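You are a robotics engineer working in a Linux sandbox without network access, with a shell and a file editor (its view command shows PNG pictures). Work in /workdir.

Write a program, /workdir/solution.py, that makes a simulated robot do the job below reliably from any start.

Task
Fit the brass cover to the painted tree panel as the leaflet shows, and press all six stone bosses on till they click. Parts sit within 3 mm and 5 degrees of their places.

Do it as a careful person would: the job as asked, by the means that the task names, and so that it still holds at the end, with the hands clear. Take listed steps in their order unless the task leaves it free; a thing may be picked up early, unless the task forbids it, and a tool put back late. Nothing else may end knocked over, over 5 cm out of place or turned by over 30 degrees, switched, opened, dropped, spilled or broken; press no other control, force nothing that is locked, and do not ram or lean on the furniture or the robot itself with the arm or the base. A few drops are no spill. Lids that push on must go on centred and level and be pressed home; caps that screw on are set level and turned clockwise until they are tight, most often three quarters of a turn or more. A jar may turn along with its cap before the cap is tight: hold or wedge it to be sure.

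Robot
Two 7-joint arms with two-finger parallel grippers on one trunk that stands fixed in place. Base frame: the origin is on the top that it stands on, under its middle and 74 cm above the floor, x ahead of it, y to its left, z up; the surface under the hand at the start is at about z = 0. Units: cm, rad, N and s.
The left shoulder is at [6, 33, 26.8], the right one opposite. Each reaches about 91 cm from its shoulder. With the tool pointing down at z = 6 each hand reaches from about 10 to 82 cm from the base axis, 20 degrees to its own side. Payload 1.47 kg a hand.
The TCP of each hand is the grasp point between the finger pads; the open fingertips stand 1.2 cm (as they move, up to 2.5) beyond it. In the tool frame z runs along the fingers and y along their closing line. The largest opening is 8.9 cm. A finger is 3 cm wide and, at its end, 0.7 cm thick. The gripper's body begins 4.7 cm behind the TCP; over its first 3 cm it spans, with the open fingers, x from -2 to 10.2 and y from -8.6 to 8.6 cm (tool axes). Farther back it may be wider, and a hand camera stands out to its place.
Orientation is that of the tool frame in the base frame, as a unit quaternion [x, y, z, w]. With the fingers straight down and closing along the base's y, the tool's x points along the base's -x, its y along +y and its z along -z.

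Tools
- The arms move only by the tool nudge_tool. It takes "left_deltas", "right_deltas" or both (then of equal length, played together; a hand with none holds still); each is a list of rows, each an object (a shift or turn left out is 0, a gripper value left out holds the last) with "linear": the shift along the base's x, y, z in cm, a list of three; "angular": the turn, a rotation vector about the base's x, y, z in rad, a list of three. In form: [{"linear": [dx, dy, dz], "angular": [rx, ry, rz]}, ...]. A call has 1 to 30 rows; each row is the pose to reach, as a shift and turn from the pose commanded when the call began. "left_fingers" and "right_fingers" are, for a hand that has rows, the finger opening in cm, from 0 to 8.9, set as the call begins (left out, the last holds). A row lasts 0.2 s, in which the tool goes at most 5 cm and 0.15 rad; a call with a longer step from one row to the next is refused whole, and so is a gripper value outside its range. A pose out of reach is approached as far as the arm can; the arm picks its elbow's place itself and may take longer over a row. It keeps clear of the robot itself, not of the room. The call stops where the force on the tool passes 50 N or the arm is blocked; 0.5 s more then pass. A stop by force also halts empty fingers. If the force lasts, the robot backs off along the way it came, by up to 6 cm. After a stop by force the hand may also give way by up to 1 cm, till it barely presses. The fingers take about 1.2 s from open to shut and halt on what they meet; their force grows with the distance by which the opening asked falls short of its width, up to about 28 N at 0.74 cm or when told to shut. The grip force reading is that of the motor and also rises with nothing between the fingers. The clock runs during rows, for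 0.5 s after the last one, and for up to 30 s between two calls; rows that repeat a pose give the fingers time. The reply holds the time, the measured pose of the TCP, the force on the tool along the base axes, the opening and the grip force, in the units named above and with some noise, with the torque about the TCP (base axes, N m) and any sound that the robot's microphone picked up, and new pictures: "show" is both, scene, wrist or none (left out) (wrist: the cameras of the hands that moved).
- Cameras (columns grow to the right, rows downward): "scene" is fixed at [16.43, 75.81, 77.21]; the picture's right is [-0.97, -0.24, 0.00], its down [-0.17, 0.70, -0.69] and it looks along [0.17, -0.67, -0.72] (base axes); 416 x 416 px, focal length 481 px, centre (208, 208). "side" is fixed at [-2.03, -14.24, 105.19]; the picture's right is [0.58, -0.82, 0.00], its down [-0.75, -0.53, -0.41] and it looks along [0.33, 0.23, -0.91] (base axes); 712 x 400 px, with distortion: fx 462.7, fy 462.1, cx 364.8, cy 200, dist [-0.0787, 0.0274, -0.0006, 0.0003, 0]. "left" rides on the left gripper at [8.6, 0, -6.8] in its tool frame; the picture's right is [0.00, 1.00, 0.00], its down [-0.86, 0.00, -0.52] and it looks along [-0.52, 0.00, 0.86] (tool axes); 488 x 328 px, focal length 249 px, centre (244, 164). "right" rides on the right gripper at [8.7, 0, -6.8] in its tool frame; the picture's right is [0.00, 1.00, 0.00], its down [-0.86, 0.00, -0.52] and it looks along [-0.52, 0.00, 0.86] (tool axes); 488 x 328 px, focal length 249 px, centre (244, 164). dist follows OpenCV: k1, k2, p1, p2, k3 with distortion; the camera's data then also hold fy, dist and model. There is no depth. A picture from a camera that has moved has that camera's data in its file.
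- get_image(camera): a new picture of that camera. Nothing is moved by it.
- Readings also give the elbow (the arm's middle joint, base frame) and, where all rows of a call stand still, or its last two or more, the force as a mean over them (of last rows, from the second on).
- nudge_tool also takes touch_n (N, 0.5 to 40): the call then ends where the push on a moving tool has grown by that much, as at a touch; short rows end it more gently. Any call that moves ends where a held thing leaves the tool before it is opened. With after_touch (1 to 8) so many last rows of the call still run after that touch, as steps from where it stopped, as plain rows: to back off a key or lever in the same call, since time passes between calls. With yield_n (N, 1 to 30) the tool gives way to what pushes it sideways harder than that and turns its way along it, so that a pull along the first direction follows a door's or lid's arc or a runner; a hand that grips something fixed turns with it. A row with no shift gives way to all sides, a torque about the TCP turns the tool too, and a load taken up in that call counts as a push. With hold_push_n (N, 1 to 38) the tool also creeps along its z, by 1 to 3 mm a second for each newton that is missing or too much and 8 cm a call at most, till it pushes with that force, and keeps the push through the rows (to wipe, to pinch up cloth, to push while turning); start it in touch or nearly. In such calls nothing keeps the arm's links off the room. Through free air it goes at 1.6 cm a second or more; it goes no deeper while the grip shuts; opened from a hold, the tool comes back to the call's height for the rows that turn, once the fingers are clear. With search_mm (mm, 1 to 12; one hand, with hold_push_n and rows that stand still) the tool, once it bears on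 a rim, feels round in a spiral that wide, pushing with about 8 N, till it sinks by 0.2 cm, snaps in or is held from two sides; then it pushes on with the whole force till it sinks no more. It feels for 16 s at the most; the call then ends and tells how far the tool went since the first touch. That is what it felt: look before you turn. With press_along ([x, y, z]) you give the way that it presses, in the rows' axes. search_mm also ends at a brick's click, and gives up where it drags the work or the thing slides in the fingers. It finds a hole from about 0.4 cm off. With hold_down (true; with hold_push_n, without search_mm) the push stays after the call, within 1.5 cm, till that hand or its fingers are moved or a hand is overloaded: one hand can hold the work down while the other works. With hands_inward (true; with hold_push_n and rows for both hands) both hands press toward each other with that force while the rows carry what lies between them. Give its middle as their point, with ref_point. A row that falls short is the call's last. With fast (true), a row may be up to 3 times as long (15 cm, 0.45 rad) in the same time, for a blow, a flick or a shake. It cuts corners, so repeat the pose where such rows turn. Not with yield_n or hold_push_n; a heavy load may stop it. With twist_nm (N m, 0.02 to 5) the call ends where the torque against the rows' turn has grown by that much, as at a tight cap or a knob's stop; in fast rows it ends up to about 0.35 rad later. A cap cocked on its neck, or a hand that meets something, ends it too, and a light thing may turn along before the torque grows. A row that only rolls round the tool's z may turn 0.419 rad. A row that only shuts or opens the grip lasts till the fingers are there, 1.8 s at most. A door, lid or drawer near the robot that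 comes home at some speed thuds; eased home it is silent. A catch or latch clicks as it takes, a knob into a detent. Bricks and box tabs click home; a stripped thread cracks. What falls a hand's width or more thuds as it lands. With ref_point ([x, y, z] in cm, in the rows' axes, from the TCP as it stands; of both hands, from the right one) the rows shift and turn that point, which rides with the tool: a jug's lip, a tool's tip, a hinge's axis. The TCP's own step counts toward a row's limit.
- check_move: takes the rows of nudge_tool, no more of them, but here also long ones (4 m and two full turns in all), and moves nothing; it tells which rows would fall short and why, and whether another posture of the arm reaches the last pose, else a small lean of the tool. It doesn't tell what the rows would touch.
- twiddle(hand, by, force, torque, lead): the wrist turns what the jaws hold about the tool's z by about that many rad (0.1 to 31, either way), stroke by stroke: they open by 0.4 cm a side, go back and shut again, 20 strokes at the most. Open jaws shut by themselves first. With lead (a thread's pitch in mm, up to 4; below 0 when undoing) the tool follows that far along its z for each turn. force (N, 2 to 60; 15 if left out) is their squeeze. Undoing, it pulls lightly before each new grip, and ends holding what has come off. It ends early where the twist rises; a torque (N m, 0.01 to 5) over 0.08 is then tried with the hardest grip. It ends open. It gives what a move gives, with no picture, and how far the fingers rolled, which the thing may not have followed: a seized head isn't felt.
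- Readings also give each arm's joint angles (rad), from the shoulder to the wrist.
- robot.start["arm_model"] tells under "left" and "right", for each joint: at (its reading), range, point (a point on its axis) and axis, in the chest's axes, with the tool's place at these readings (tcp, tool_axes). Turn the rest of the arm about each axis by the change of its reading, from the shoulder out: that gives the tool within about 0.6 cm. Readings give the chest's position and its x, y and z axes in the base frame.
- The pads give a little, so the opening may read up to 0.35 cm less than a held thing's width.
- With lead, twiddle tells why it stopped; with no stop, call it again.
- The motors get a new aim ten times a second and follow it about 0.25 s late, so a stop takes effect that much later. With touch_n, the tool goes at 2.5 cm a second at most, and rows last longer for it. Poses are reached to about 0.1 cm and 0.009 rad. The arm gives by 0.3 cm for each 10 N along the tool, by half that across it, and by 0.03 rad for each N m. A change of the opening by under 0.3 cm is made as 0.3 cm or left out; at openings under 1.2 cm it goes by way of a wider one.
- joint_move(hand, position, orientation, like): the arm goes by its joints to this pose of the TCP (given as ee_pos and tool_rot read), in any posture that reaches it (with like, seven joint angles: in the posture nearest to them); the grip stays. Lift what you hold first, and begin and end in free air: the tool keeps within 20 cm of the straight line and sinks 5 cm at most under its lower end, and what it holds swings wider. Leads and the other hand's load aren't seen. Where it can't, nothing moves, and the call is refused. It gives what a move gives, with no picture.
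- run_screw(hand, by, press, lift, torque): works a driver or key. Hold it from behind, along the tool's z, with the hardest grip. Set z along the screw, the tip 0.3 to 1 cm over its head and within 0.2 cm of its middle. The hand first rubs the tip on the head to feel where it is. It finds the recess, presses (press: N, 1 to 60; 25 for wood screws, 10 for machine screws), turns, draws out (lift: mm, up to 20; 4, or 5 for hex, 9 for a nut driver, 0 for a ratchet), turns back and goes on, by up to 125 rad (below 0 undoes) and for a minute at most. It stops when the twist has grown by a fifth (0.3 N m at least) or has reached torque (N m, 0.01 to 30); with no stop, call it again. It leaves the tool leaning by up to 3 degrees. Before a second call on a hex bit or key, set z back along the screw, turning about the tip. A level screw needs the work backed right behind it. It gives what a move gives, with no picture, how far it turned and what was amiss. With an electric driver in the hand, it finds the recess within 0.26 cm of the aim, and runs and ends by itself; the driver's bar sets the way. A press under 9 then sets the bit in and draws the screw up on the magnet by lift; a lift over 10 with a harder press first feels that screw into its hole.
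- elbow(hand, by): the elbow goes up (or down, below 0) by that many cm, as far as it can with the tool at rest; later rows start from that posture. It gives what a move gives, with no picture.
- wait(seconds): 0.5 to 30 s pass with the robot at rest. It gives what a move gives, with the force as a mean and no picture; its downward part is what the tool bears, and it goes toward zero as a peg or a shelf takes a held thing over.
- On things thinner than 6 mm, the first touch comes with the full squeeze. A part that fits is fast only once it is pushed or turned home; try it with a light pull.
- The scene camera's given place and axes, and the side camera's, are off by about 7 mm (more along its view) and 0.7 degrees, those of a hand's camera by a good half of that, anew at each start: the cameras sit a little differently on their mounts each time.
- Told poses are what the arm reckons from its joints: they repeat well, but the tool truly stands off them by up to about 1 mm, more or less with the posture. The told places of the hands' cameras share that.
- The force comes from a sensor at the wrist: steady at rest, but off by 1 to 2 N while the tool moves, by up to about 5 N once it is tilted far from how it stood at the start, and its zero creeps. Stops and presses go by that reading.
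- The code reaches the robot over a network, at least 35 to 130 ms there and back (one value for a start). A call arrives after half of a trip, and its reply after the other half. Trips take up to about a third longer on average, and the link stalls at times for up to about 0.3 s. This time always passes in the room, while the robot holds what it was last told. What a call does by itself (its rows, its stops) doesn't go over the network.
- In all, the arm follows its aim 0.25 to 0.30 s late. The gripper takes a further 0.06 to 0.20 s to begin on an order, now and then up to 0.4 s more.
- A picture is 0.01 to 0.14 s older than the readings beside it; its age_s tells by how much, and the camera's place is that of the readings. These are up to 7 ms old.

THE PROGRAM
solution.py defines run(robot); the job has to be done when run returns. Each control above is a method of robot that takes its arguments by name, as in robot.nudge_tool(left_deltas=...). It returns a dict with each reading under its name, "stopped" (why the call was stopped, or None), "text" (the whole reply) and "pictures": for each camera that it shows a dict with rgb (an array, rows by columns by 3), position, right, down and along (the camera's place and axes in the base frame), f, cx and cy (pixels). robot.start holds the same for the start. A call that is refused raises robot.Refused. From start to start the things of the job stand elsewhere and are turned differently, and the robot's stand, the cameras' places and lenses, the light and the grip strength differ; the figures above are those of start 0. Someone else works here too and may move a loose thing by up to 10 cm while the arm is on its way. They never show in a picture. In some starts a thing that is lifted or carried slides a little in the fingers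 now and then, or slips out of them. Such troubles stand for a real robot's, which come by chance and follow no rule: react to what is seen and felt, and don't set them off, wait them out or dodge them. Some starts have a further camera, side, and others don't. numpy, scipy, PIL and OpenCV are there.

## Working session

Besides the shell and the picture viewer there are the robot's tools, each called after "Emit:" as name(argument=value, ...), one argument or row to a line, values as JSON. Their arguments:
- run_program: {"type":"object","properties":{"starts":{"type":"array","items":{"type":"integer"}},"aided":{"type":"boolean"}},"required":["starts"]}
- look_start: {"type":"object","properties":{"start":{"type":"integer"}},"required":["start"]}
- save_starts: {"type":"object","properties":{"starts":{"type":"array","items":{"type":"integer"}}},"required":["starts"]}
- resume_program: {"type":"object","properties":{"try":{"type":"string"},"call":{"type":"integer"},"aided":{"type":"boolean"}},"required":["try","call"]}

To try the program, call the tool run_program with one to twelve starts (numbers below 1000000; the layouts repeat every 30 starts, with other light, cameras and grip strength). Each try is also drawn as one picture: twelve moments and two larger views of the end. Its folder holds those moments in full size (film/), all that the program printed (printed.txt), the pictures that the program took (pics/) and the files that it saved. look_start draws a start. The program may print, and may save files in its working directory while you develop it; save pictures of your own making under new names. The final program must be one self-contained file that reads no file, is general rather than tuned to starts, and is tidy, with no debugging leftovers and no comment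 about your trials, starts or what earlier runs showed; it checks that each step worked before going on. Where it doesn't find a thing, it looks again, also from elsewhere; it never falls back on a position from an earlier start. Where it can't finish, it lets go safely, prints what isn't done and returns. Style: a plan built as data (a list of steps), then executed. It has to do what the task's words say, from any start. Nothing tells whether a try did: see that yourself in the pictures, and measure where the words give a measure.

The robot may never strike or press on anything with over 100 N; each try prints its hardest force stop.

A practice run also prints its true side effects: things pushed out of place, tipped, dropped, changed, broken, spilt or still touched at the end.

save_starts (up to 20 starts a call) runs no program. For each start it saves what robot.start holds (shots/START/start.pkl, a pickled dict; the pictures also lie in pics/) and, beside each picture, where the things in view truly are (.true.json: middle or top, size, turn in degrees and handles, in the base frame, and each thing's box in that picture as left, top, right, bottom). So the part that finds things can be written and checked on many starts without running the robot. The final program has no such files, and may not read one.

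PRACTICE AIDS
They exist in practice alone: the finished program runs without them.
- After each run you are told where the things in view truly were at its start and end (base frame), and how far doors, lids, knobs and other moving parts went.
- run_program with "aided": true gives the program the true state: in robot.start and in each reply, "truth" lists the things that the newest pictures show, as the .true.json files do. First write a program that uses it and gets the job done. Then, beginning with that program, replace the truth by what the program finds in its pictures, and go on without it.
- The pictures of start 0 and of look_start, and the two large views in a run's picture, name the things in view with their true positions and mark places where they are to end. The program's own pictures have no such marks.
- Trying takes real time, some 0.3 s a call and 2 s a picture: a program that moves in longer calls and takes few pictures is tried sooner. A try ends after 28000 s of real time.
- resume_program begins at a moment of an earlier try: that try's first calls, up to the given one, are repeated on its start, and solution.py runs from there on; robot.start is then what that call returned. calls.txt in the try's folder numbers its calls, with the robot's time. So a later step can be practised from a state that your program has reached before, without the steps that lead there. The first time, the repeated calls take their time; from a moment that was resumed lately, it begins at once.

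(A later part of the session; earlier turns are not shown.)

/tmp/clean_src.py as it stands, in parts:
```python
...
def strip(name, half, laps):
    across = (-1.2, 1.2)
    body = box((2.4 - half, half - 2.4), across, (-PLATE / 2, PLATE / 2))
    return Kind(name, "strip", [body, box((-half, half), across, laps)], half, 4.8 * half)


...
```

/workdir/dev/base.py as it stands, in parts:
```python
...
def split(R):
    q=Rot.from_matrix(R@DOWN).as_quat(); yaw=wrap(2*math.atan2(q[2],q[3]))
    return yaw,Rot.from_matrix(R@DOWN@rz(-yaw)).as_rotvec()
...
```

View /workdir/v.png

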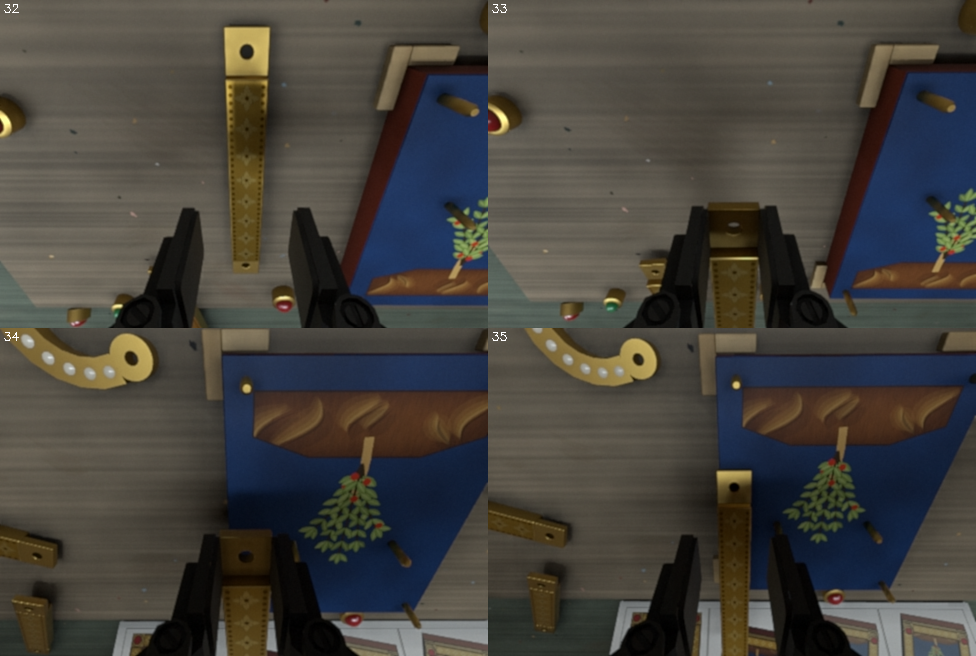

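```bash
cd /workdir && for d in runs/026_* runs/024_* runs/019_* runs/018_*; do grep -H -B0 -A1 "FIT#.*misfit \(0\.[2-9]\|1\.\)" $d/printed.txt | cut -c1-200; done | head -70
```

```text
runs/026_start57/printed.txt: FIT#13 long brass strip [33] [36.18  6.99  8.38] yaw 0.3 tilt 1.2 moved [-1.81 -0.04 -0.17] [0.  0.9 0.3] misfit 0.552 gain -0.13
runs/026_start57/printed.txt- HOLD long brass strip v33 () changed [0. 0. 0.] tilt 0.4 ERR(tool) None 
--
runs/026_start57/printed.txt: FIT#53 red stone boss [96] [48.74 -6.25  8.73] yaw 0.1 tilt 0.4 moved [-0.  0.  0.] [-0.  0. -0.] misfit 1.000 gain 0.00
runs/026_start57/printed.txt- HOLD red stone boss v96 () changed [0. 0. 0.] tilt 0.4 ERR(tool) None 
runs/026_start602/printed.txt: FIT#16 long brass strip [39] [19.51 20.07  1.38] yaw 80.7 tilt 17.9 moved [0.19 0.08 0.02] [-0.1  0.4 -1.3] misfit 0.963 gain -1.00
runs/026_start602/printed.txt-SETBACK the long brass strip is no longer where it was
runs/026_start604/printed.txt: FIT#55 green stone boss [104] [24.14 31.7   8.69] yaw 0.0 tilt 0.1 moved [-0.02  0.08 -0.  ] [ 0.  0. -0.] misfit 1.000 gain 0.04
runs/026_start604/printed.txt- HOLD green stone boss v104 () changed [0. 0. 0.] tilt 0.1 ERR(tool) None 
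runs/026_start606/printed.txt: FIT#35 red stone boss [66] [49.37 -5.43  8.67] yaw 0.0 tilt 0.2 moved [0. 0. 0.] [-0. -0. -0.] misfit 1.000 gain 0.00
runs/026_start606/printed.txt- HOLD red stone boss v66 () changed [0. 0. 0.] tilt 0.2 ERR(tool) None 
runs/026_start607/printed.txt: FIT#62 green stone boss [115] [21.66 40.04  8.67] yaw -0.2 tilt 0.5 moved [0. 0. 0.] [-0.  0.  0.] misfit 1.000 gain 0.00
runs/026_start607/printed.txt- HOLD green stone boss v115 () changed [0. 0. 0.] tilt 0.5 ERR(tool) None 
runs/024_start1/printed.txt: FIT#194 red stone boss [405] [27.86 -4.57  9.33] yaw 177.6 tilt 72.9 moved [-0.09 -0.12 -0.  ] [0. 0. 0.] misfit 0.384 gain 0.36
runs/024_start1/printed.txt- HOLD red stone boss v405 () changed [0. 0. 0.] tilt 72.9 ERR(tool) [ 0.02  0.06 -0.18] red sto yaw -95.0 tilt 90
runs/024_start17/printed.txt: FIT#128 red stone boss [256] [44.82 17.67  9.24] yaw -9.7 tilt 136.0 moved [-0.  0.  0.] [0. 0. 0.] misfit 1.000 gain 0.00
runs/024_start17/printed.txt- HOLD red stone boss v256 () changed [0. 0. 0.] tilt 136.0 ERR(tool) [-0.05 -0.01  0.04] red sto yaw 59.0 tilt 135
--
runs/024_start17/printed.txt: FIT#155 red stone boss [325] [28.03  3.79  5.45] yaw 0.0 tilt 0.0 moved [-0.05 -0.2   0.  ] [0. 0. 0.] misfit 0.248 gain 0.79
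runs/024_start17/printed.txt-   .977 t1551 nudge r  -> [28.06, 3.77, 10.16] F[-0.1, -0.1, 0.2] w4.07 
runs/024_start18/printed.txt: FIT#126 red stone boss [247] [42.39 -2.7   8.6 ] yaw 0.2 tilt 0.5 moved [-0.09  0.07 -0.  ] [-0.  0. -0.] misfit 1.000 gain 0.05
runs/024_start18/printed.txt- HOLD red stone boss v247 () changed [0. 0. 0.] tilt 0.5 ERR(tool) [-0.02  0.06 -0.01] red sto yaw 31.0 tilt 1
runs/024_start8/printed.txt: FIT#106 red stone boss [211] [41.92 14.83  8.59] yaw -0.0 tilt 0.0 moved [-0.77 -1.06  0.  ] [-0.  0.  0.] misfit 0.955 gain -0.37
runs/024_start8/printed.txt- HOLD red stone boss v211 () changed [0. 0. 0.] tilt 0.0 ERR(tool) [ 0.01 -0.01  6.68] red sto yaw 142.0 tilt 0
runs/019_start23/printed.txt: FIT#56 red stone boss [106] [35.88 43.84  9.29] yaw -152.0 tilt 89.6 moved [-0.07 -0.05  0.02] [-0.  0. -0.] misfit 0.203 gain 1.52
runs/019_start23/printed.txt- HOLD red stone boss v106 () changed [0. 0. 0.] tilt 89.6 ERR(tool) [ 0.07 -0.03  0.  ] red sto yaw -18.0 tilt 90
--
runs/019_start23/printed.txt: FIT#84 green stone boss [187] [50.97 27.67  9.09] yaw -35.8 tilt 129.3 moved [-0.01 -0.01 -0.  ] [0. 0. 0.] misfit 1.000 gain 0.15
runs/019_start23/printed.txt- HOLD green stone boss v187 () changed [0. 0. 0.] tilt 129.3 ERR(tool) [-0.04 -0.06  0.14] green s yaw 81.0 tilt 135
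runs/018_start29/printed.txt: FIT#61 green stone boss [112] [43.12  7.2   8.7 ] yaw -0.1 tilt 0.2 moved [-0.02 -0.03 -0.  ] [-0.  0. -0.] misfit 1.000 gain 0.02
runs/018_start29/printed.txt- HOLD green stone boss v112 () changed [0. 0. 0.] tilt 0.2 ERR(tool) [ 0.05  0.01 -0.01] green s yaw -69.0 tilt 1
runs/018_start6/printed.txt: FIT#39 red stone boss [73] [49.48 -5.44  8.63] yaw 0.0 tilt 0.2 moved [0. 0. 0.] [ 0.  0. -0.] misfit 1.000 gain 0.00
runs/018_start6/printed.txt- HOLD red stone boss v73 () changed [0. 0. 0.] tilt 0.2 ERR(tool) [0.08 0.04 0.02] red sto yaw 176.0 tilt 1
runs/018_start9/printed.txt: FIT#28 red stone boss [58] [40.09  7.79  1.85] yaw 0.0 tilt 0.0 moved [-0.    0.02  0.  ] [0. 0. 0.] misfit 1.278 gain -1.53
runs/018_start9/printed.txt-SETBACK the red stone boss is no longer where it was
--
runs/018_start9/printed.txt: FIT#64 green stone boss [126] [22.56 26.44  8.81] yaw -0.2 tilt 0.1 moved [-0.02  0.03  0.  ] [ 0.  0. -0.] misfit 1.000 gain 0.01
runs/018_start9/printed.txt- HOLD green stone boss v126 () changed [0. 0. 0.] tilt 0.1 ERR(tool) [ 0.03  0.01 -0.01] green s yaw 127.0 tilt 0
```

```bash
cd /workdir && cat src/10_vision.py
```

```text
# ---------------------------------------------------------------- pictures

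def disc(radius):
    return cv2.getStructuringElement(cv2.MORPH_ELLIPSE, (2 * radius + 1,) * 2)


def filled(image):
    """A map with its small enclosed gaps, such as highlights and pearls, filled in."""
    image = cv2.morphologyEx(image.astype(np.float32), cv2.MORPH_CLOSE, np.ones((3, 3)))
    _, labels, stats, _ = cv2.connectedComponentsWithStats((image < 0.5).astype(np.uint8), connectivity=4)
    gaps = (stats[labels, cv2.CC_STAT_AREA] < 300) & (labels > 0)
    return np.maximum(image, cv2.dilate(gaps.astype(np.float32), disc(1)))


class View:
    """A hand camera's picture, with maps of how much each pixel looks like each material."""

    def __init__(self, picture, tool, opening, offset, mount, tint, painted):
        axes = np.column_stack([picture["right"], picture["down"], picture["along"]])
        self.told = pose(offset[:3, :3] @ Rotation.from_matrix(axes).as_matrix(), apply(tool, [CAMERA_PLACE])[0])
        self.camera = self.told @ mount
        self.lens = np.array([[picture["f"], 0, picture["cx"] - 0.5],
                              [0, picture["f"], picture["cy"] - 0.5], [0, 0, 1]])
        self.fingers = [apply(tool, solid) for solid in finger_solids(opening)]
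        self.rgb = cv2.GaussianBlur(picture["rgb"].astype(np.float32), (0, 0), 0.7)
        self.shape = self.rgb.shape[:2]
        red, green, blue = np.log(self.rgb + 6).transpose(2, 0, 1)
        self.warm, self.yellow = warm, yellow = red - green - float(tint[0]), green - blue - float(tint[1])
        glare = ramp(self.rgb[..., 0], 200, 240)
        golden = ramp(yellow + 0.14 * ramp(self.rgb[..., 0], 140, 210), 0.32, 0.48)
        brass = golden * ramp(warm, -0.06, 0.04) * ramp(warm, 0.52, 0.42)
        brass *= np.where(self.cover(painted), ramp(yellow - warm, 0.22, 0.32) * ramp(warm, 0.04, 0.12), 1)
        self.stone = {"red": filled(ramp(warm - yellow, 0.2, 0.45) * ramp(warm, 0.3, 0.5)),
                      "green": filled(ramp(warm, -0.14, -0.32) * ramp(yellow, 0.1, 0.22))}
        stones = np.maximum(*self.stone.values())
        self.near_stone = cv2.dilate(cv2.erode(stones, np.ones((2, 2))), disc(3))
        rim = np.maximum(golden, ramp(warm, 0.25, 0.4)) * self.near_stone
        self.part = filled(np.clip(brass + glare + stones + rim, 0, 1))
        light = self.rgb.max(2) + 6
        sunk = ramp(cv2.morphologyEx(light, cv2.MORPH_CLOSE, disc(8)) / light, 1.5, 2.1)
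        self.bore = sunk * cv2.erode(self.part, disc(2)) * (1 - self.near_stone)
        self.blue = ramp(yellow, -0.1, -0.25) * ramp(warm, 0, -0.15)
        self.paper = ramp(np.hypot(warm, yellow), 0.13, 0.08)

    def project(self, points):
        local = (np.asarray(points) - self.camera[:3, 3]) @ self.camera[:3, :3]
        pixels = local @ self.lens.T
        return pixels[..., :2] / np.maximum(pixels[..., 2:], 0.5)

    def homography(self, origin, first, second):
        """From coordinates along two vectors of a plane to pixels."""
        plane = np.column_stack([first, second, origin - self.camera[:3, 3]])
        return self.lens @ self.camera[:3, :3].T @ plane

    def on_level(self, pixels, height):
        rays = np.column_stack([pixels, np.ones(len(pixels))]) @ inverse(self.lens).T @ self.camera[:3, :3].T
        return self.camera[:3, 3] + rays * (height - self.camera[2, 3]) / rays[:, 2:]

    def sample(self, image, pixels):
        return map_coordinates(image, [pixels[..., 1], pixels[..., 0]], output=float, order=1, mode="nearest")

    def inside(self, pixels, border=1):
        return ((pixels > border) & (pixels < np.array(self.shape[::-1]) - 1 - border)).all(-1)

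    def shows(self, pixels, hidden):
        return self.inside(pixels) & (self.sample(hidden.astype(np.float32), pixels) == 0)

    def cover(self, solids, margin=0):
        """The pixels that convex solids cover."""
        canvas = np.zeros(self.shape, np.uint8)
        for solid in solids:
            ahead = (solid - self.camera[:3, 3]) @ self.camera[:3, 2] > 1
            if ahead.sum() > 2:
                fill(canvas, self.project(solid[ahead]))
        return cv2.dilate(canvas, disc(margin)) > 0

    def behind_fingers(self):
        return self.cover(self.fingers, 3)


def fill(canvas, pixels, value=255):
    hull = cv2.convexHull(np.round(np.clip(pixels, -2e4, 2e4) * 16).astype(np.int32))
    cv2.fillConvexPoly(canvas, hull, value, shift=4)


# ---------------------------------------------------------------- the panel and the cameras' mounts

PANEL_CORNERS = np.array([(x * PANEL_HALF[0], y * PANEL_HALF[1], BLUE_TOP)
                          for x, y in ((1, 1), (-1, 1), (-1, -1), (1, -1))])


def level_pose(x, y, yaw):
    return shift(x, y) @ turn(Z, np.degrees(yaw))


def spot_panel(view):
    """The panel's rough pose, with x from the painted ground to the tree's top, or None."""
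    contours, _ = cv2.findContours((view.blue > 0.5).astype(np.uint8), cv2.RETR_EXTERNAL, cv2.CHAIN_APPROX_SIMPLE)
    for contour in sorted(contours, key=cv2.contourArea, reverse=True)[:3]:
        outline = view.on_level(contour[:, 0], PANEL_TOP)[:, :2]
        centre, size, angle = cv2.minAreaRect(outline.astype(np.float32))
        if np.abs(np.sort(size)[::-1] - 2 * np.array(PANEL_HALF)).max() < 2:
            yaw = np.radians(angle + (90 if size[0] < size[1] else 0))
            ends = [level_pose(*centre, yaw + half_turn) for half_turn in (0, np.pi)]
            sky = lattice((5, 7.5), (-5, 5), (PANEL_TOP, PANEL_TOP), 1)
            return max(ends, key=lambda end: view.sample(view.blue, view.project(apply(end, sky))).mean())
    return None


def panel_edge_points(view, panel, reach):
    """Pixels where the blue face ends, near its expected edges, and the edge that each is on."""
    corners = apply(panel, PANEL_CORNERS)
    blueness, hidden = view.rgb[..., 2] - view.rgb[..., 0], view.behind_fingers().astype(np.float32)
    offsets, span = np.arange(-reach - 3, reach + 3.01, 0.25), 24
    edges, pixels = [], []
    for edge, (a, b) in enumerate(zip(corners, np.roll(corners, -1, 0))):
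        line = view.project(a + (b - a) * np.linspace(0.03, 0.97, 50)[:, None])
        along = unit(line[-1] - line[0])
        outward = np.array([along[1], -along[0]])
        outward *= np.sign(outward @ (line[25] - view.project(corners.mean(0))))
        probes = line[:, None] + offsets[:, None] * outward
        profiles = np.mean([view.sample(blueness, probes + k * along) for k in (-1, 0, 1)], 0)
        usable = view.inside(probes).all(1) & (view.sample(hidden, probes).max(1) == 0)
        for point, profile in zip(line[usable], profiles[usable]):
            k = np.argmax(profile[:-span] - profile[span:])
            high, low = profile[k], profile[k + span]
            if high > 10 and low < 0:
                depth = 0.25 * (ramp(profile[k:k + span + 1], low, high).sum() - 0.5)
                edges.append(edge)
                pixels.append(point + (offsets[k] + depth) * outward)
    return np.array(edges, int), np.array(pixels).reshape(-1, 2)


def calibrate(views, panel, leeway):
    """The camera's mount and the panel's pose, turned within a leeway, that fit all views, and the misfit in pixels."""
    def misses(values, found):
        corners = apply(level_pose(*values[6:]), PANEL_CORNERS)
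        gaps = [values[:6] / [0.5, 0.5, 0.8, 0.01, 0.01, 0.01], (values[8:] - heading) / leeway]
        for view, (edges, pixels) in zip(views, found):
            view.camera = view.told @ twist(values[:6])
            ends = view.project(corners)
            along = (np.roll(ends, -1, 0) - ends)[edges]
            away = pixels - ends[edges]
            gaps.append((away[:, 0] * along[:, 1] - away[:, 1] * along[:, 0]) / np.hypot(*along.T))
        return np.concatenate(gaps)

    heading = np.radians(heading_of(panel))
    values = np.r_[np.zeros(6), panel[:2, 3], heading]
    for reach in (20, 6, 2):
        found = [panel_edge_points(view, level_pose(*values[6:]), reach) for view in views]
        values = least_squares(misses, values, loss="soft_l1", f_scale=0.3, x_scale="jac", args=(found,)).x
        gaps = misses(values, found)
    misfit = np.median(np.abs(gaps)) if len(gaps) > 60 * len(views) else np.inf
    return twist(values[:6]), level_pose(*values[6:]), misfit


def tint_of(views, panel):
    """The camera's colour cast: how far the board round the panel is off its own colour."""
    x, y = PANEL_HALF
    wood = apply(panel, lattice((-x - 4, x + 4), (-y - 12, y + 12), (BOARD_TOP, BOARD_TOP), 0.5))
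    colours = []
    for view in views:
        pixels = view.project(wood)
        hidden = view.behind_fingers() | view.cover([apply(panel, PANEL_CORNERS)], 20) | (view.part > 0.3)
        pixels = pixels[view.shows(pixels, hidden)]
        colours.append(np.column_stack([view.sample(view.warm, pixels), view.sample(view.yellow, pixels)]))
    return np.median(np.vstack(colours), 0) - (0.10, 0.16)


def standardised(values):
    return (values - values.mean()) / (values.std() + 1e-6)


class Painting:
    """The colours of the painted tree, by which the panel is followed when it shifts in its cleats."""

    def __init__(self, views, panel, hidden):
        points = lattice((-7.4, 7.4), (-5.4, 5.4), (PANEL_TOP, PANEL_TOP), 0.1)
        colours, counts = np.zeros((2, len(points)))
        for view, mask in zip(views, hidden):
            pixels = view.project(apply(panel, points))
            shown = view.shows(pixels, mask)
            colours, counts = colours + shown * view.sample(view.yellow, pixels), counts + shown
        self.points, self.colours = points[counts > 0], (colours / np.maximum(counts, 1))[counts > 0]

    def follow(self, view, panel, hidden):
        """The panel's pose as a view has it, or None if the view shows too little of the painting."""
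        def misses(values, image):
            swollen = points * (1 + values[3], 1 + values[3], 1)
            colours = view.sample(image, view.project(apply(panel @ level_pose(*values[:3]), swollen)))
            return np.r_[standardised(colours) - known, 100 * values[3]]

        shown = view.shows(view.project(apply(panel, self.points)), hidden)
        if (self.colours[shown] > 0).sum() < 0.3 * (self.colours > 0).sum():
            return None
        points, known = self.points[shown], standardised(self.colours[shown])
        values = np.zeros(4)
        for blur in (4, 1):
            image = cv2.GaussianBlur(view.yellow, (0, 0), blur)
            values = least_squares(misses, values, loss="soft_l1", f_scale=0.4, x_scale=(1, 1, 0.2, 0.2),
                                   args=(image,), max_nfev=25).x
        return panel @ level_pose(*values[:3]) if np.mean(misses(values, image) ** 2) < 0.25 else None


# ---------------------------------------------------------------- fitting outlines

class Patch:
    """The piece of a view round a part, to compare with the part's drawn outline."""
    FINE = 3

    def __init__(self, view, kind, guess, ignored, blur):
        self.view, self.kind = view, kind
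        pixels = view.project(apply(guess, kind.vertices))
        self.scale = view.lens[0, 0] / distance(view.camera, guess)
        self.step = max(1, int(blur * self.scale / 1.2))
        self.blur = max(0.8, blur * self.scale / self.step)
        border = 1.2 * self.scale + 3 * blur * self.scale
        self.low = np.maximum(pixels.min(0) - border, 0).astype(int)
        high = np.minimum(pixels.max(0) + border, view.shape[::-1]).astype(int)
        self.size = (high - self.low) // self.step
        self.usable = self.size.min() > 4
        if self.usable:
            if kind is ARCH:
                ignored = ignored | view.cover([apply(guess, pearl) for pearl in PEARLS], 1)
            self.weight = (self.crop((~ignored).astype(np.float32)) > 0.99).astype(np.float32)
            maps = [view.part] + ([view.stone[kind.colour], view.bore] if kind.colour else [])
            self.seen = self.soften([self.crop(image) for image in maps])

    def crop(self, image):
        (x, y), (right, bottom) = self.low, self.low + self.size * self.step
        return cv2.resize(image[y:bottom, x:right], tuple(self.size), interpolation=cv2.INTER_AREA)

    def soften(self, layers):
        return np.array([cv2.GaussianBlur(layer * self.weight, (0, 0), self.blur) for layer in layers])

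    def draw(self, matrix):
        """The part's outline and, for a boss, those of its stone and its bore."""
        def outline(solid):
            pixels = self.view.project(apply(matrix, solid))
            return (pixels - self.low + 0.5) * self.FINE / self.step - 0.5

        layers = [np.zeros(self.size[::-1] * self.FINE, np.uint8) for _ in self.seen]
        for solid in self.kind.solids:
            fill(layers[0], outline(solid))
        if self.kind.colour:
            eye_height = (self.view.camera[:3, 3] - matrix[:3, 3]) @ matrix[:3, 2]
            fill(layers[1], outline(self.kind.stone))
            if eye_height < COLLAR / 2:
                fill(layers[1], outline(self.kind.pieces[0]), 0)
            if eye_height < -COLLAR / 2:
                fill(layers[2], outline(BORE))
        return self.soften([cv2.resize(layer, tuple(self.size), interpolation=cv2.INTER_AREA) / np.float32(255)
                            for layer in layers])

    def areas(self, matrix):
        """The areas that the picture contradicts, that are drawn and that it bears out."""
        drawn = self.draw(matrix)
        near = cv2.dilate((drawn[0] > 0.5).astype(np.uint8), disc(int(0.35 * self.scale / self.step) + 1))
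        wrong = (drawn[:2] - self.seen[:2]) ** 2 * near
        gain = (drawn * (2 * self.seen - drawn)).sum((1, 2)) @ [1, 1, 2][:len(drawn)]
        return np.array([wrong.sum(), drawn[0].sum(), gain]) * (self.step / self.scale) ** 2


class Evidence:
    """Views of a part, with the pixels to leave out of each."""

    def __init__(self, views, ignored):
        self.views, self.ignored = views, ignored

    def patches(self, kind, guess, blur):
        patches = [Patch(view, kind, guess, mask, blur) for view, mask in zip(self.views, self.ignored)]
        return [patch for patch in patches if patch.usable]

    def judge(self, kind, matrix, patches=None):
        patches = self.patches(kind, matrix, 0.08) if patches is None else patches
        wrong, area, gain = np.sum([(0, 0, 0)] + [patch.areas(matrix) for patch in patches], 0)
        return Part(kind, matrix, wrong / area if area > 0.5 else 1.0, gain)

    def fit(self, kind, guess, spread, blurs=(0.25, 0.08), axes=None):
        """The part near guess whose outline fits the views best.

        spread says how far it may stray along and about each of its own axes, or those of the pose axes.
        """
        def moved(values):
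            return frame @ twist(values) @ inverse(frame) @ guess

        frame = guess if axes is None else placed(axes, guess[:3, 3])
        lever = max(kind.half_length, 1.0)
        free = [k for k in range(6) if spread[k] > 0]
        prior = np.r_[1 / np.array(spread, float)[free] ** 2, 1 / 0.06 ** 2]
        values = np.zeros(6)
        for blur in blurs:
            patches = self.patches(kind, moved(values), blur)
            steps = np.diag(blur * np.array([1, 1, 1, 1 / min(lever, 2.5), 1 / lever, 1 / lever]))[free]
            for _ in range(6):
                normal, pull = np.diag(prior), -prior * np.r_[values[free], 0]
                for patch in patches:
                    drawn = patch.draw(moved(values))
                    slopes = [(patch.draw(moved(values + step)) - patch.draw(moved(values - step))) / (2 * step.sum())
                              for step in steps]
                    swell = np.hypot(*np.gradient(drawn, axis=(1, 2))) * patch.scale / patch.step
                    columns = np.reshape(slopes + [swell], (len(free) + 1, -1))
                    normal += columns @ columns.T
                    pull += columns @ (patch.seen - drawn).ravel()
                change = np.linalg.solve(normal, pull)[:-1]
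                size = np.abs(change / steps.sum(1)).max()
                values[free] += change / max(1, size / 2.5)
                if size < 0.1:
                    break
        return self.judge(kind, moved(values), patches)

    def slid(self, kind, guess, blurs=(0.25, 0.08)):
        """The part that fits the views best when it is only slid and turned on the level."""
        return self.fit(kind, guess, (1, 1, 0, 0, 0, 0.3 * (kind.form != "boss")), blurs, levelled(guess))

    def pearls_show(self, arch_pose):
        """Whether the arch's upper face is the one with the pearls."""
        def yellowness(view, angles):
            lift = np.sign(arch_pose[2, 2]) * (PLATE / 2 + 0.08)
            dots = np.column_stack([3.6 * np.cos(angles), 3.6 * np.sin(angles), 0 * angles + lift])
            return np.median(view.sample(view.yellow, view.project(apply(arch_pose, dots))))

        between = (PEARL_ANGLES[1:] + PEARL_ANGLES[:-1]) / 2
        return max(yellowness(view, between) - yellowness(view, PEARL_ANGLES) for view in self.views) > 0.1

    def tipped_boss(self, kind, rough):
        """The boss near a rough pose, leaning whichever way fits best."""
        middle = self.fit(kind, rough, (1, 1, 1, 0, 0, 0), (0.4, 0.2)).pose @ shift(z=0.15)
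        leans = [turn(Z, yaw) @ turn(Y, tilt) for tilt, count in ((0, 1), (40, 8), (90, 12), (135, 10), (180, 1))
                 for yaw in np.arange(count) * 360 / count]
        patches = self.patches(kind, middle, 0.15)
        guesses = sorted((middle @ lean @ shift(z=-0.15) for lean in leans),
                         key=lambda guess: -self.judge(kind, guess, patches).gain)
        return max((self.fit(kind, guess, (1, 1, 1, 0.5, 0.5, 0), (0.25, 0.08)) for guess in guesses[:4]), key=gain_of)


def gain_of(part):
    return part.gain
```

```bash
cd /workdir && python3 - <<'E'
import glob,re
import numpy as np
for f in sorted(glob.glob('runs/0[12]*/printed.txt')):
    run=int(f.split('/')[1][:3])
    if run<13: continue
    for line in open(f):
        m=re.search(r'(HOLD|HOVER) (.*?) v(\d+).*ERR\(tool\) \[(.*?)\]',line)
        if m:
            e=np.array(m.group(4).split(),float)
            if np.hypot(e[0],e[1])>0.22 or abs(e[2])>0.35: print(f.split('/')[1],line.strip()[:170])
E
```

```text
015_start0 HOVER short brass strip v53 ERR(tool) [0.18 0.14 0.25] short b yaw 90.0 tilt 0
015_start15 HOLD red stone boss v81 () changed [0.09 0.03 0.01] tilt 0.1 ERR(tool) [-0.22 -0.02 -0.03] red sto yaw 71.0 tilt 0
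015_start15 HOVER red stone boss v82 ERR(tool) [-0.27 -0.11  0.01] red sto yaw 61.0 tilt 0
015_start15 HOVER red stone boss v94 ERR(tool) [-0.29 -0.07 -0.08] red sto yaw 146.0 tilt 0
015_start15 HOVER green stone boss v108 ERR(tool) [-0.23 -0.02 -0.06] green s yaw -162.0 tilt 0
015_start15 HOLD green stone boss v119 () changed [0.03 0.01 0.02] tilt 0.2 ERR(tool) [-0.25 -0.05 -0.05] green s yaw 103.0 tilt 0
015_start15 HOVER green stone boss v120 ERR(tool) [-0.16 -0.18 -0.02] green s yaw 81.0 tilt 0
015_start2 HOVER green stone boss v119 ERR(tool) [-0.22 -0.14 -0.03] green s yaw -18.0 tilt 0
015_start2 HOVER green stone boss v126 ERR(tool) [-0.27 -0.03  0.02] green s yaw -17.0 tilt 0
015_start22 HOLD long brass strip v57 () changed [0.22 0.01 0.01] tilt 5.9 ERR(tool) [-0.32  0.17 -0.03] long br yaw -92.0 tilt 0
015_start22 HOLD short brass strip v67 () changed [-0.01  0.02  0.01] tilt 0.1 ERR(tool) [-0.01  0.25 -0.01] short b yaw -86.0 tilt 0
015_start22 HOLD short brass strip v114 () changed [-0.01 -0.01  0.03] tilt 0.3 ERR(tool) [-0.13  0.22  0.02] short b yaw -78.0 tilt 0
015_start22 HOLD short brass strip v120 () changed [-0.3  -0.02  0.22] tilt 90.0 ERR(tool) [ 0.4  -0.04 -0.28] short b yaw -41.0 tilt 90
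015_start25 HOVER brass arch v104 ERR(tool) [ 0.03 -0.11  0.4 ] brass a yaw -89.0 tilt 0
016_start0 HOVER long brass strip v34 ERR(tool) [-0.04  0.    0.46] long br yaw 0.0 tilt 4
016_start12 HOVER long brass strip v34 ERR(tool) [ 0.2  -0.12  0.03] long br yaw -180.0 tilt 1
016_start16 HOLD long brass strip v39 () changed [-0.19 -0.04 -0.02] tilt 1.4 ERR(tool) [ 0.23  0.08 -0.04] long br yaw -169.0 tilt 0
016_start22 HOLD long brass strip v59 () changed [-0.02 -0.08  0.02] tilt 6.0 ERR(tool) [-0.03  0.25  0.  ] long br yaw -92.0 tilt 0
016_start22 HOLD short brass strip v69 () changed [-0.03 -0.05  0.02] tilt 0.2 ERR(tool) [-0.    0.38  0.02] short b yaw -86.0 tilt 0
016_start22 HOVER short brass strip v70 ERR(tool) [0.05 0.25 0.03] short b yaw -90.0 tilt 0
016_start22 HOLD short brass strip v75 () changed [-0.02 -0.07  0.03] tilt 0.1 ERR(tool) [-0.09  0.4  -0.01] short b yaw -79.0 tilt 0
016_start22 HOVER short brass strip v76 ERR(tool) [-0.13  0.26  0.  ] short b yaw -90.0 tilt 0
016_start22 HOLD red stone boss v122 () changed [ 0.01 -0.11  0.  ] tilt 0.2 ERR(tool) [-0.04  0.22 -0.03] red sto yaw 142.0 tilt 0
016_start22 HOVER red stone boss v123 ERR(tool) [ 0.11  0.25 -0.02] red sto yaw 126.0 tilt 0
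016_start22 HOVER red stone boss v130 ERR(tool) [-0.16  0.24 -0.03] red sto yaw -69.0 tilt 0
016_start29 HOLD short brass strip v115 () changed [ 0.   -0.03  0.02] tilt 0.3 ERR(tool) [-0.27 -0.29 -0.06] short b yaw -90.0 tilt 0
016_start29 HOVER short brass strip v116 ERR(tool) [-0.24  0.01 -0.05] short b yaw -90.0 tilt 0
016_start29 HOLD short brass strip v121 () changed [ 0.06 -0.04 -0.02] tilt 0.1 ERR(tool) [-0.03  0.52  0.01] short b yaw 102.0 tilt 0
016_start7 HOVER short brass strip v46 ERR(tool) [ 0.   -0.23  0.02] short b yaw -91.0 tilt 0
017_start0 HOLD brass arch v134 () changed [-0.27 -0.11  0.03] tilt 9.0 ERR(tool) [ 0.15  0.19 -0.13] brass a yaw -110.0 tilt 10
017_start12 HOLD short brass strip v55 () changed [ 0.    0.03 -0.01] tilt 0.2 ERR(tool) [-0.05 -0.29 -0.02] short b yaw 99.0 tilt 0
017_start12 HOVER short brass strip v56 ERR(tool) [-0.21 -0.09  0.03] short b yaw -90.0 tilt 0
017_start12 HOVER red stone boss v70 ERR(tool) [-0.11  0.2   0.01] red sto yaw 10.0 tilt 0
017_start12 HOVER brass arch v117 ERR(tool) [ 0.15  0.17 -0.04] brass a yaw -89.0 tilt 0
017_start14 HOLD red stone boss v83 () changed [ 0.29 -0.1  -0.22] tilt 115.8 ERR(tool) [-0.53 -0.04  0.38] red sto yaw 31.0 tilt 177
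017_start16 HOLD long brass strip v39 () changed [-0.2  -0.11  0.01] tilt 1.5 ERR(tool) [0.3  0.15 0.02] long br yaw -169.0 tilt 0
017_start22 HOLD short brass strip v49 () changed [-0.03  0.03  0.01] tilt 0.3 ERR(tool) [ 0.09  0.22 -0.03] short b yaw -85.0 tilt 0
017_start22 HOLD short brass strip v55 () changed [-0.04 -0.    0.02] tilt 0.0 ERR(tool) [-0.07  0.21  0.01] short b yaw -79.0 tilt 0
017_start22 HOLD red stone boss v107 () changed [-0.2   0.02  0.01] tilt 0.4 ERR(tool) [ 0.28 -0.04 -0.22] red sto yaw -164.0 tilt 1
017_start22 HOVER red stone boss v108 ERR(tool) [ 0.26 -0.02 -0.28] red sto yaw 122.0 tilt 1
017_start22 HOLD brass arch v126 () changed [0.04 0.07 0.03] tilt 0.1 ERR(tool) [-0.03 -0.22 -0.02] brass a yaw -88.0 tilt 0
017_start22 HOLD green stone boss v138 () changed [0.06 0.   0.  ] tilt 0.1 ERR(tool) [-0.23  0.02 -0.01] green s yaw -127.0 tilt 0
017_start29 HOLD short brass strip v91 () changed [ 0.01 -0.    0.02] tilt 0.2 ERR(tool) [-0.31 -0.44 -0.06] short b yaw -90.0 tilt 0
017_start29 HOVER short brass strip v92 ERR(tool) [-0.33 -0.06  0.02] short b yaw -90.0 tilt 0
017_start29 HOLD short brass strip v97 () changed [ 0.03 -0.03 -0.02] tilt 0.2 ERR(tool) [-0.03  0.63 -0.  ] short b yaw 101.0 tilt 0
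017_start29 HOLD red stone boss v116 () changed [0.01 0.19 0.  ] tilt 0.4 ERR(tool) [ 0.06 -0.22 -0.07] red sto yaw -93.0 tilt 0
017_start4 HOLD short brass strip v66 () changed [-0.04 -0.05 -0.01] tilt 0.6 ERR(tool) [0.16 0.22 0.03] short b yaw -93.0 tilt 0
018_start8 HOVER brass arch v98 ERR(tool) [0.04 0.07 0.41] brass a yaw -90.0 tilt 8
020_start17 HOLD long brass strip v57 () changed [-0.65  0.06  0.33] tilt 89.6 ERR(tool) [ 0.48 -0.08 -0.37] long br yaw 176.0 tilt 89
020_start6 HOLD long brass strip v56 () changed [-0.21  0.03  0.61] tilt 90.1 ERR(tool) [ 0.44  0.   -0.65] long br yaw 170.0 tilt 90
020_start6 HOLD short brass strip v140 () changed [ 0.52 -0.01 -0.88] tilt 96.0 ERR(tool) [-0.89  0.04  0.8 ] short b yaw 93.0 tilt 96
024_start17 HOLD long brass strip v80 () changed [-0.41  0.05  0.03] tilt 116.0 ERR(tool) [ 0.33 -0.03 -0.25] long br yaw 177.0 tilt 115
024_start6 HOLD long brass strip v58 () changed [-0.23 -0.02  0.46] tilt 97.1 ERR(tool) [ 0.53 -0.04 -0.74] long br yaw 168.0 tilt 97
024_start8 HOLD red stone boss v211 () changed [0. 0. 0.] tilt 0.0 ERR(tool) [ 0.01 -0.01  6.68] red sto yaw 142.0 tilt 0
024_start8 HOLD red stone boss v362 () changed [ 0.19 -0.05  0.01] tilt 0.0 ERR(tool) [-0.25 -0.01  0.05] red sto yaw 116.0 tilt 0
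```

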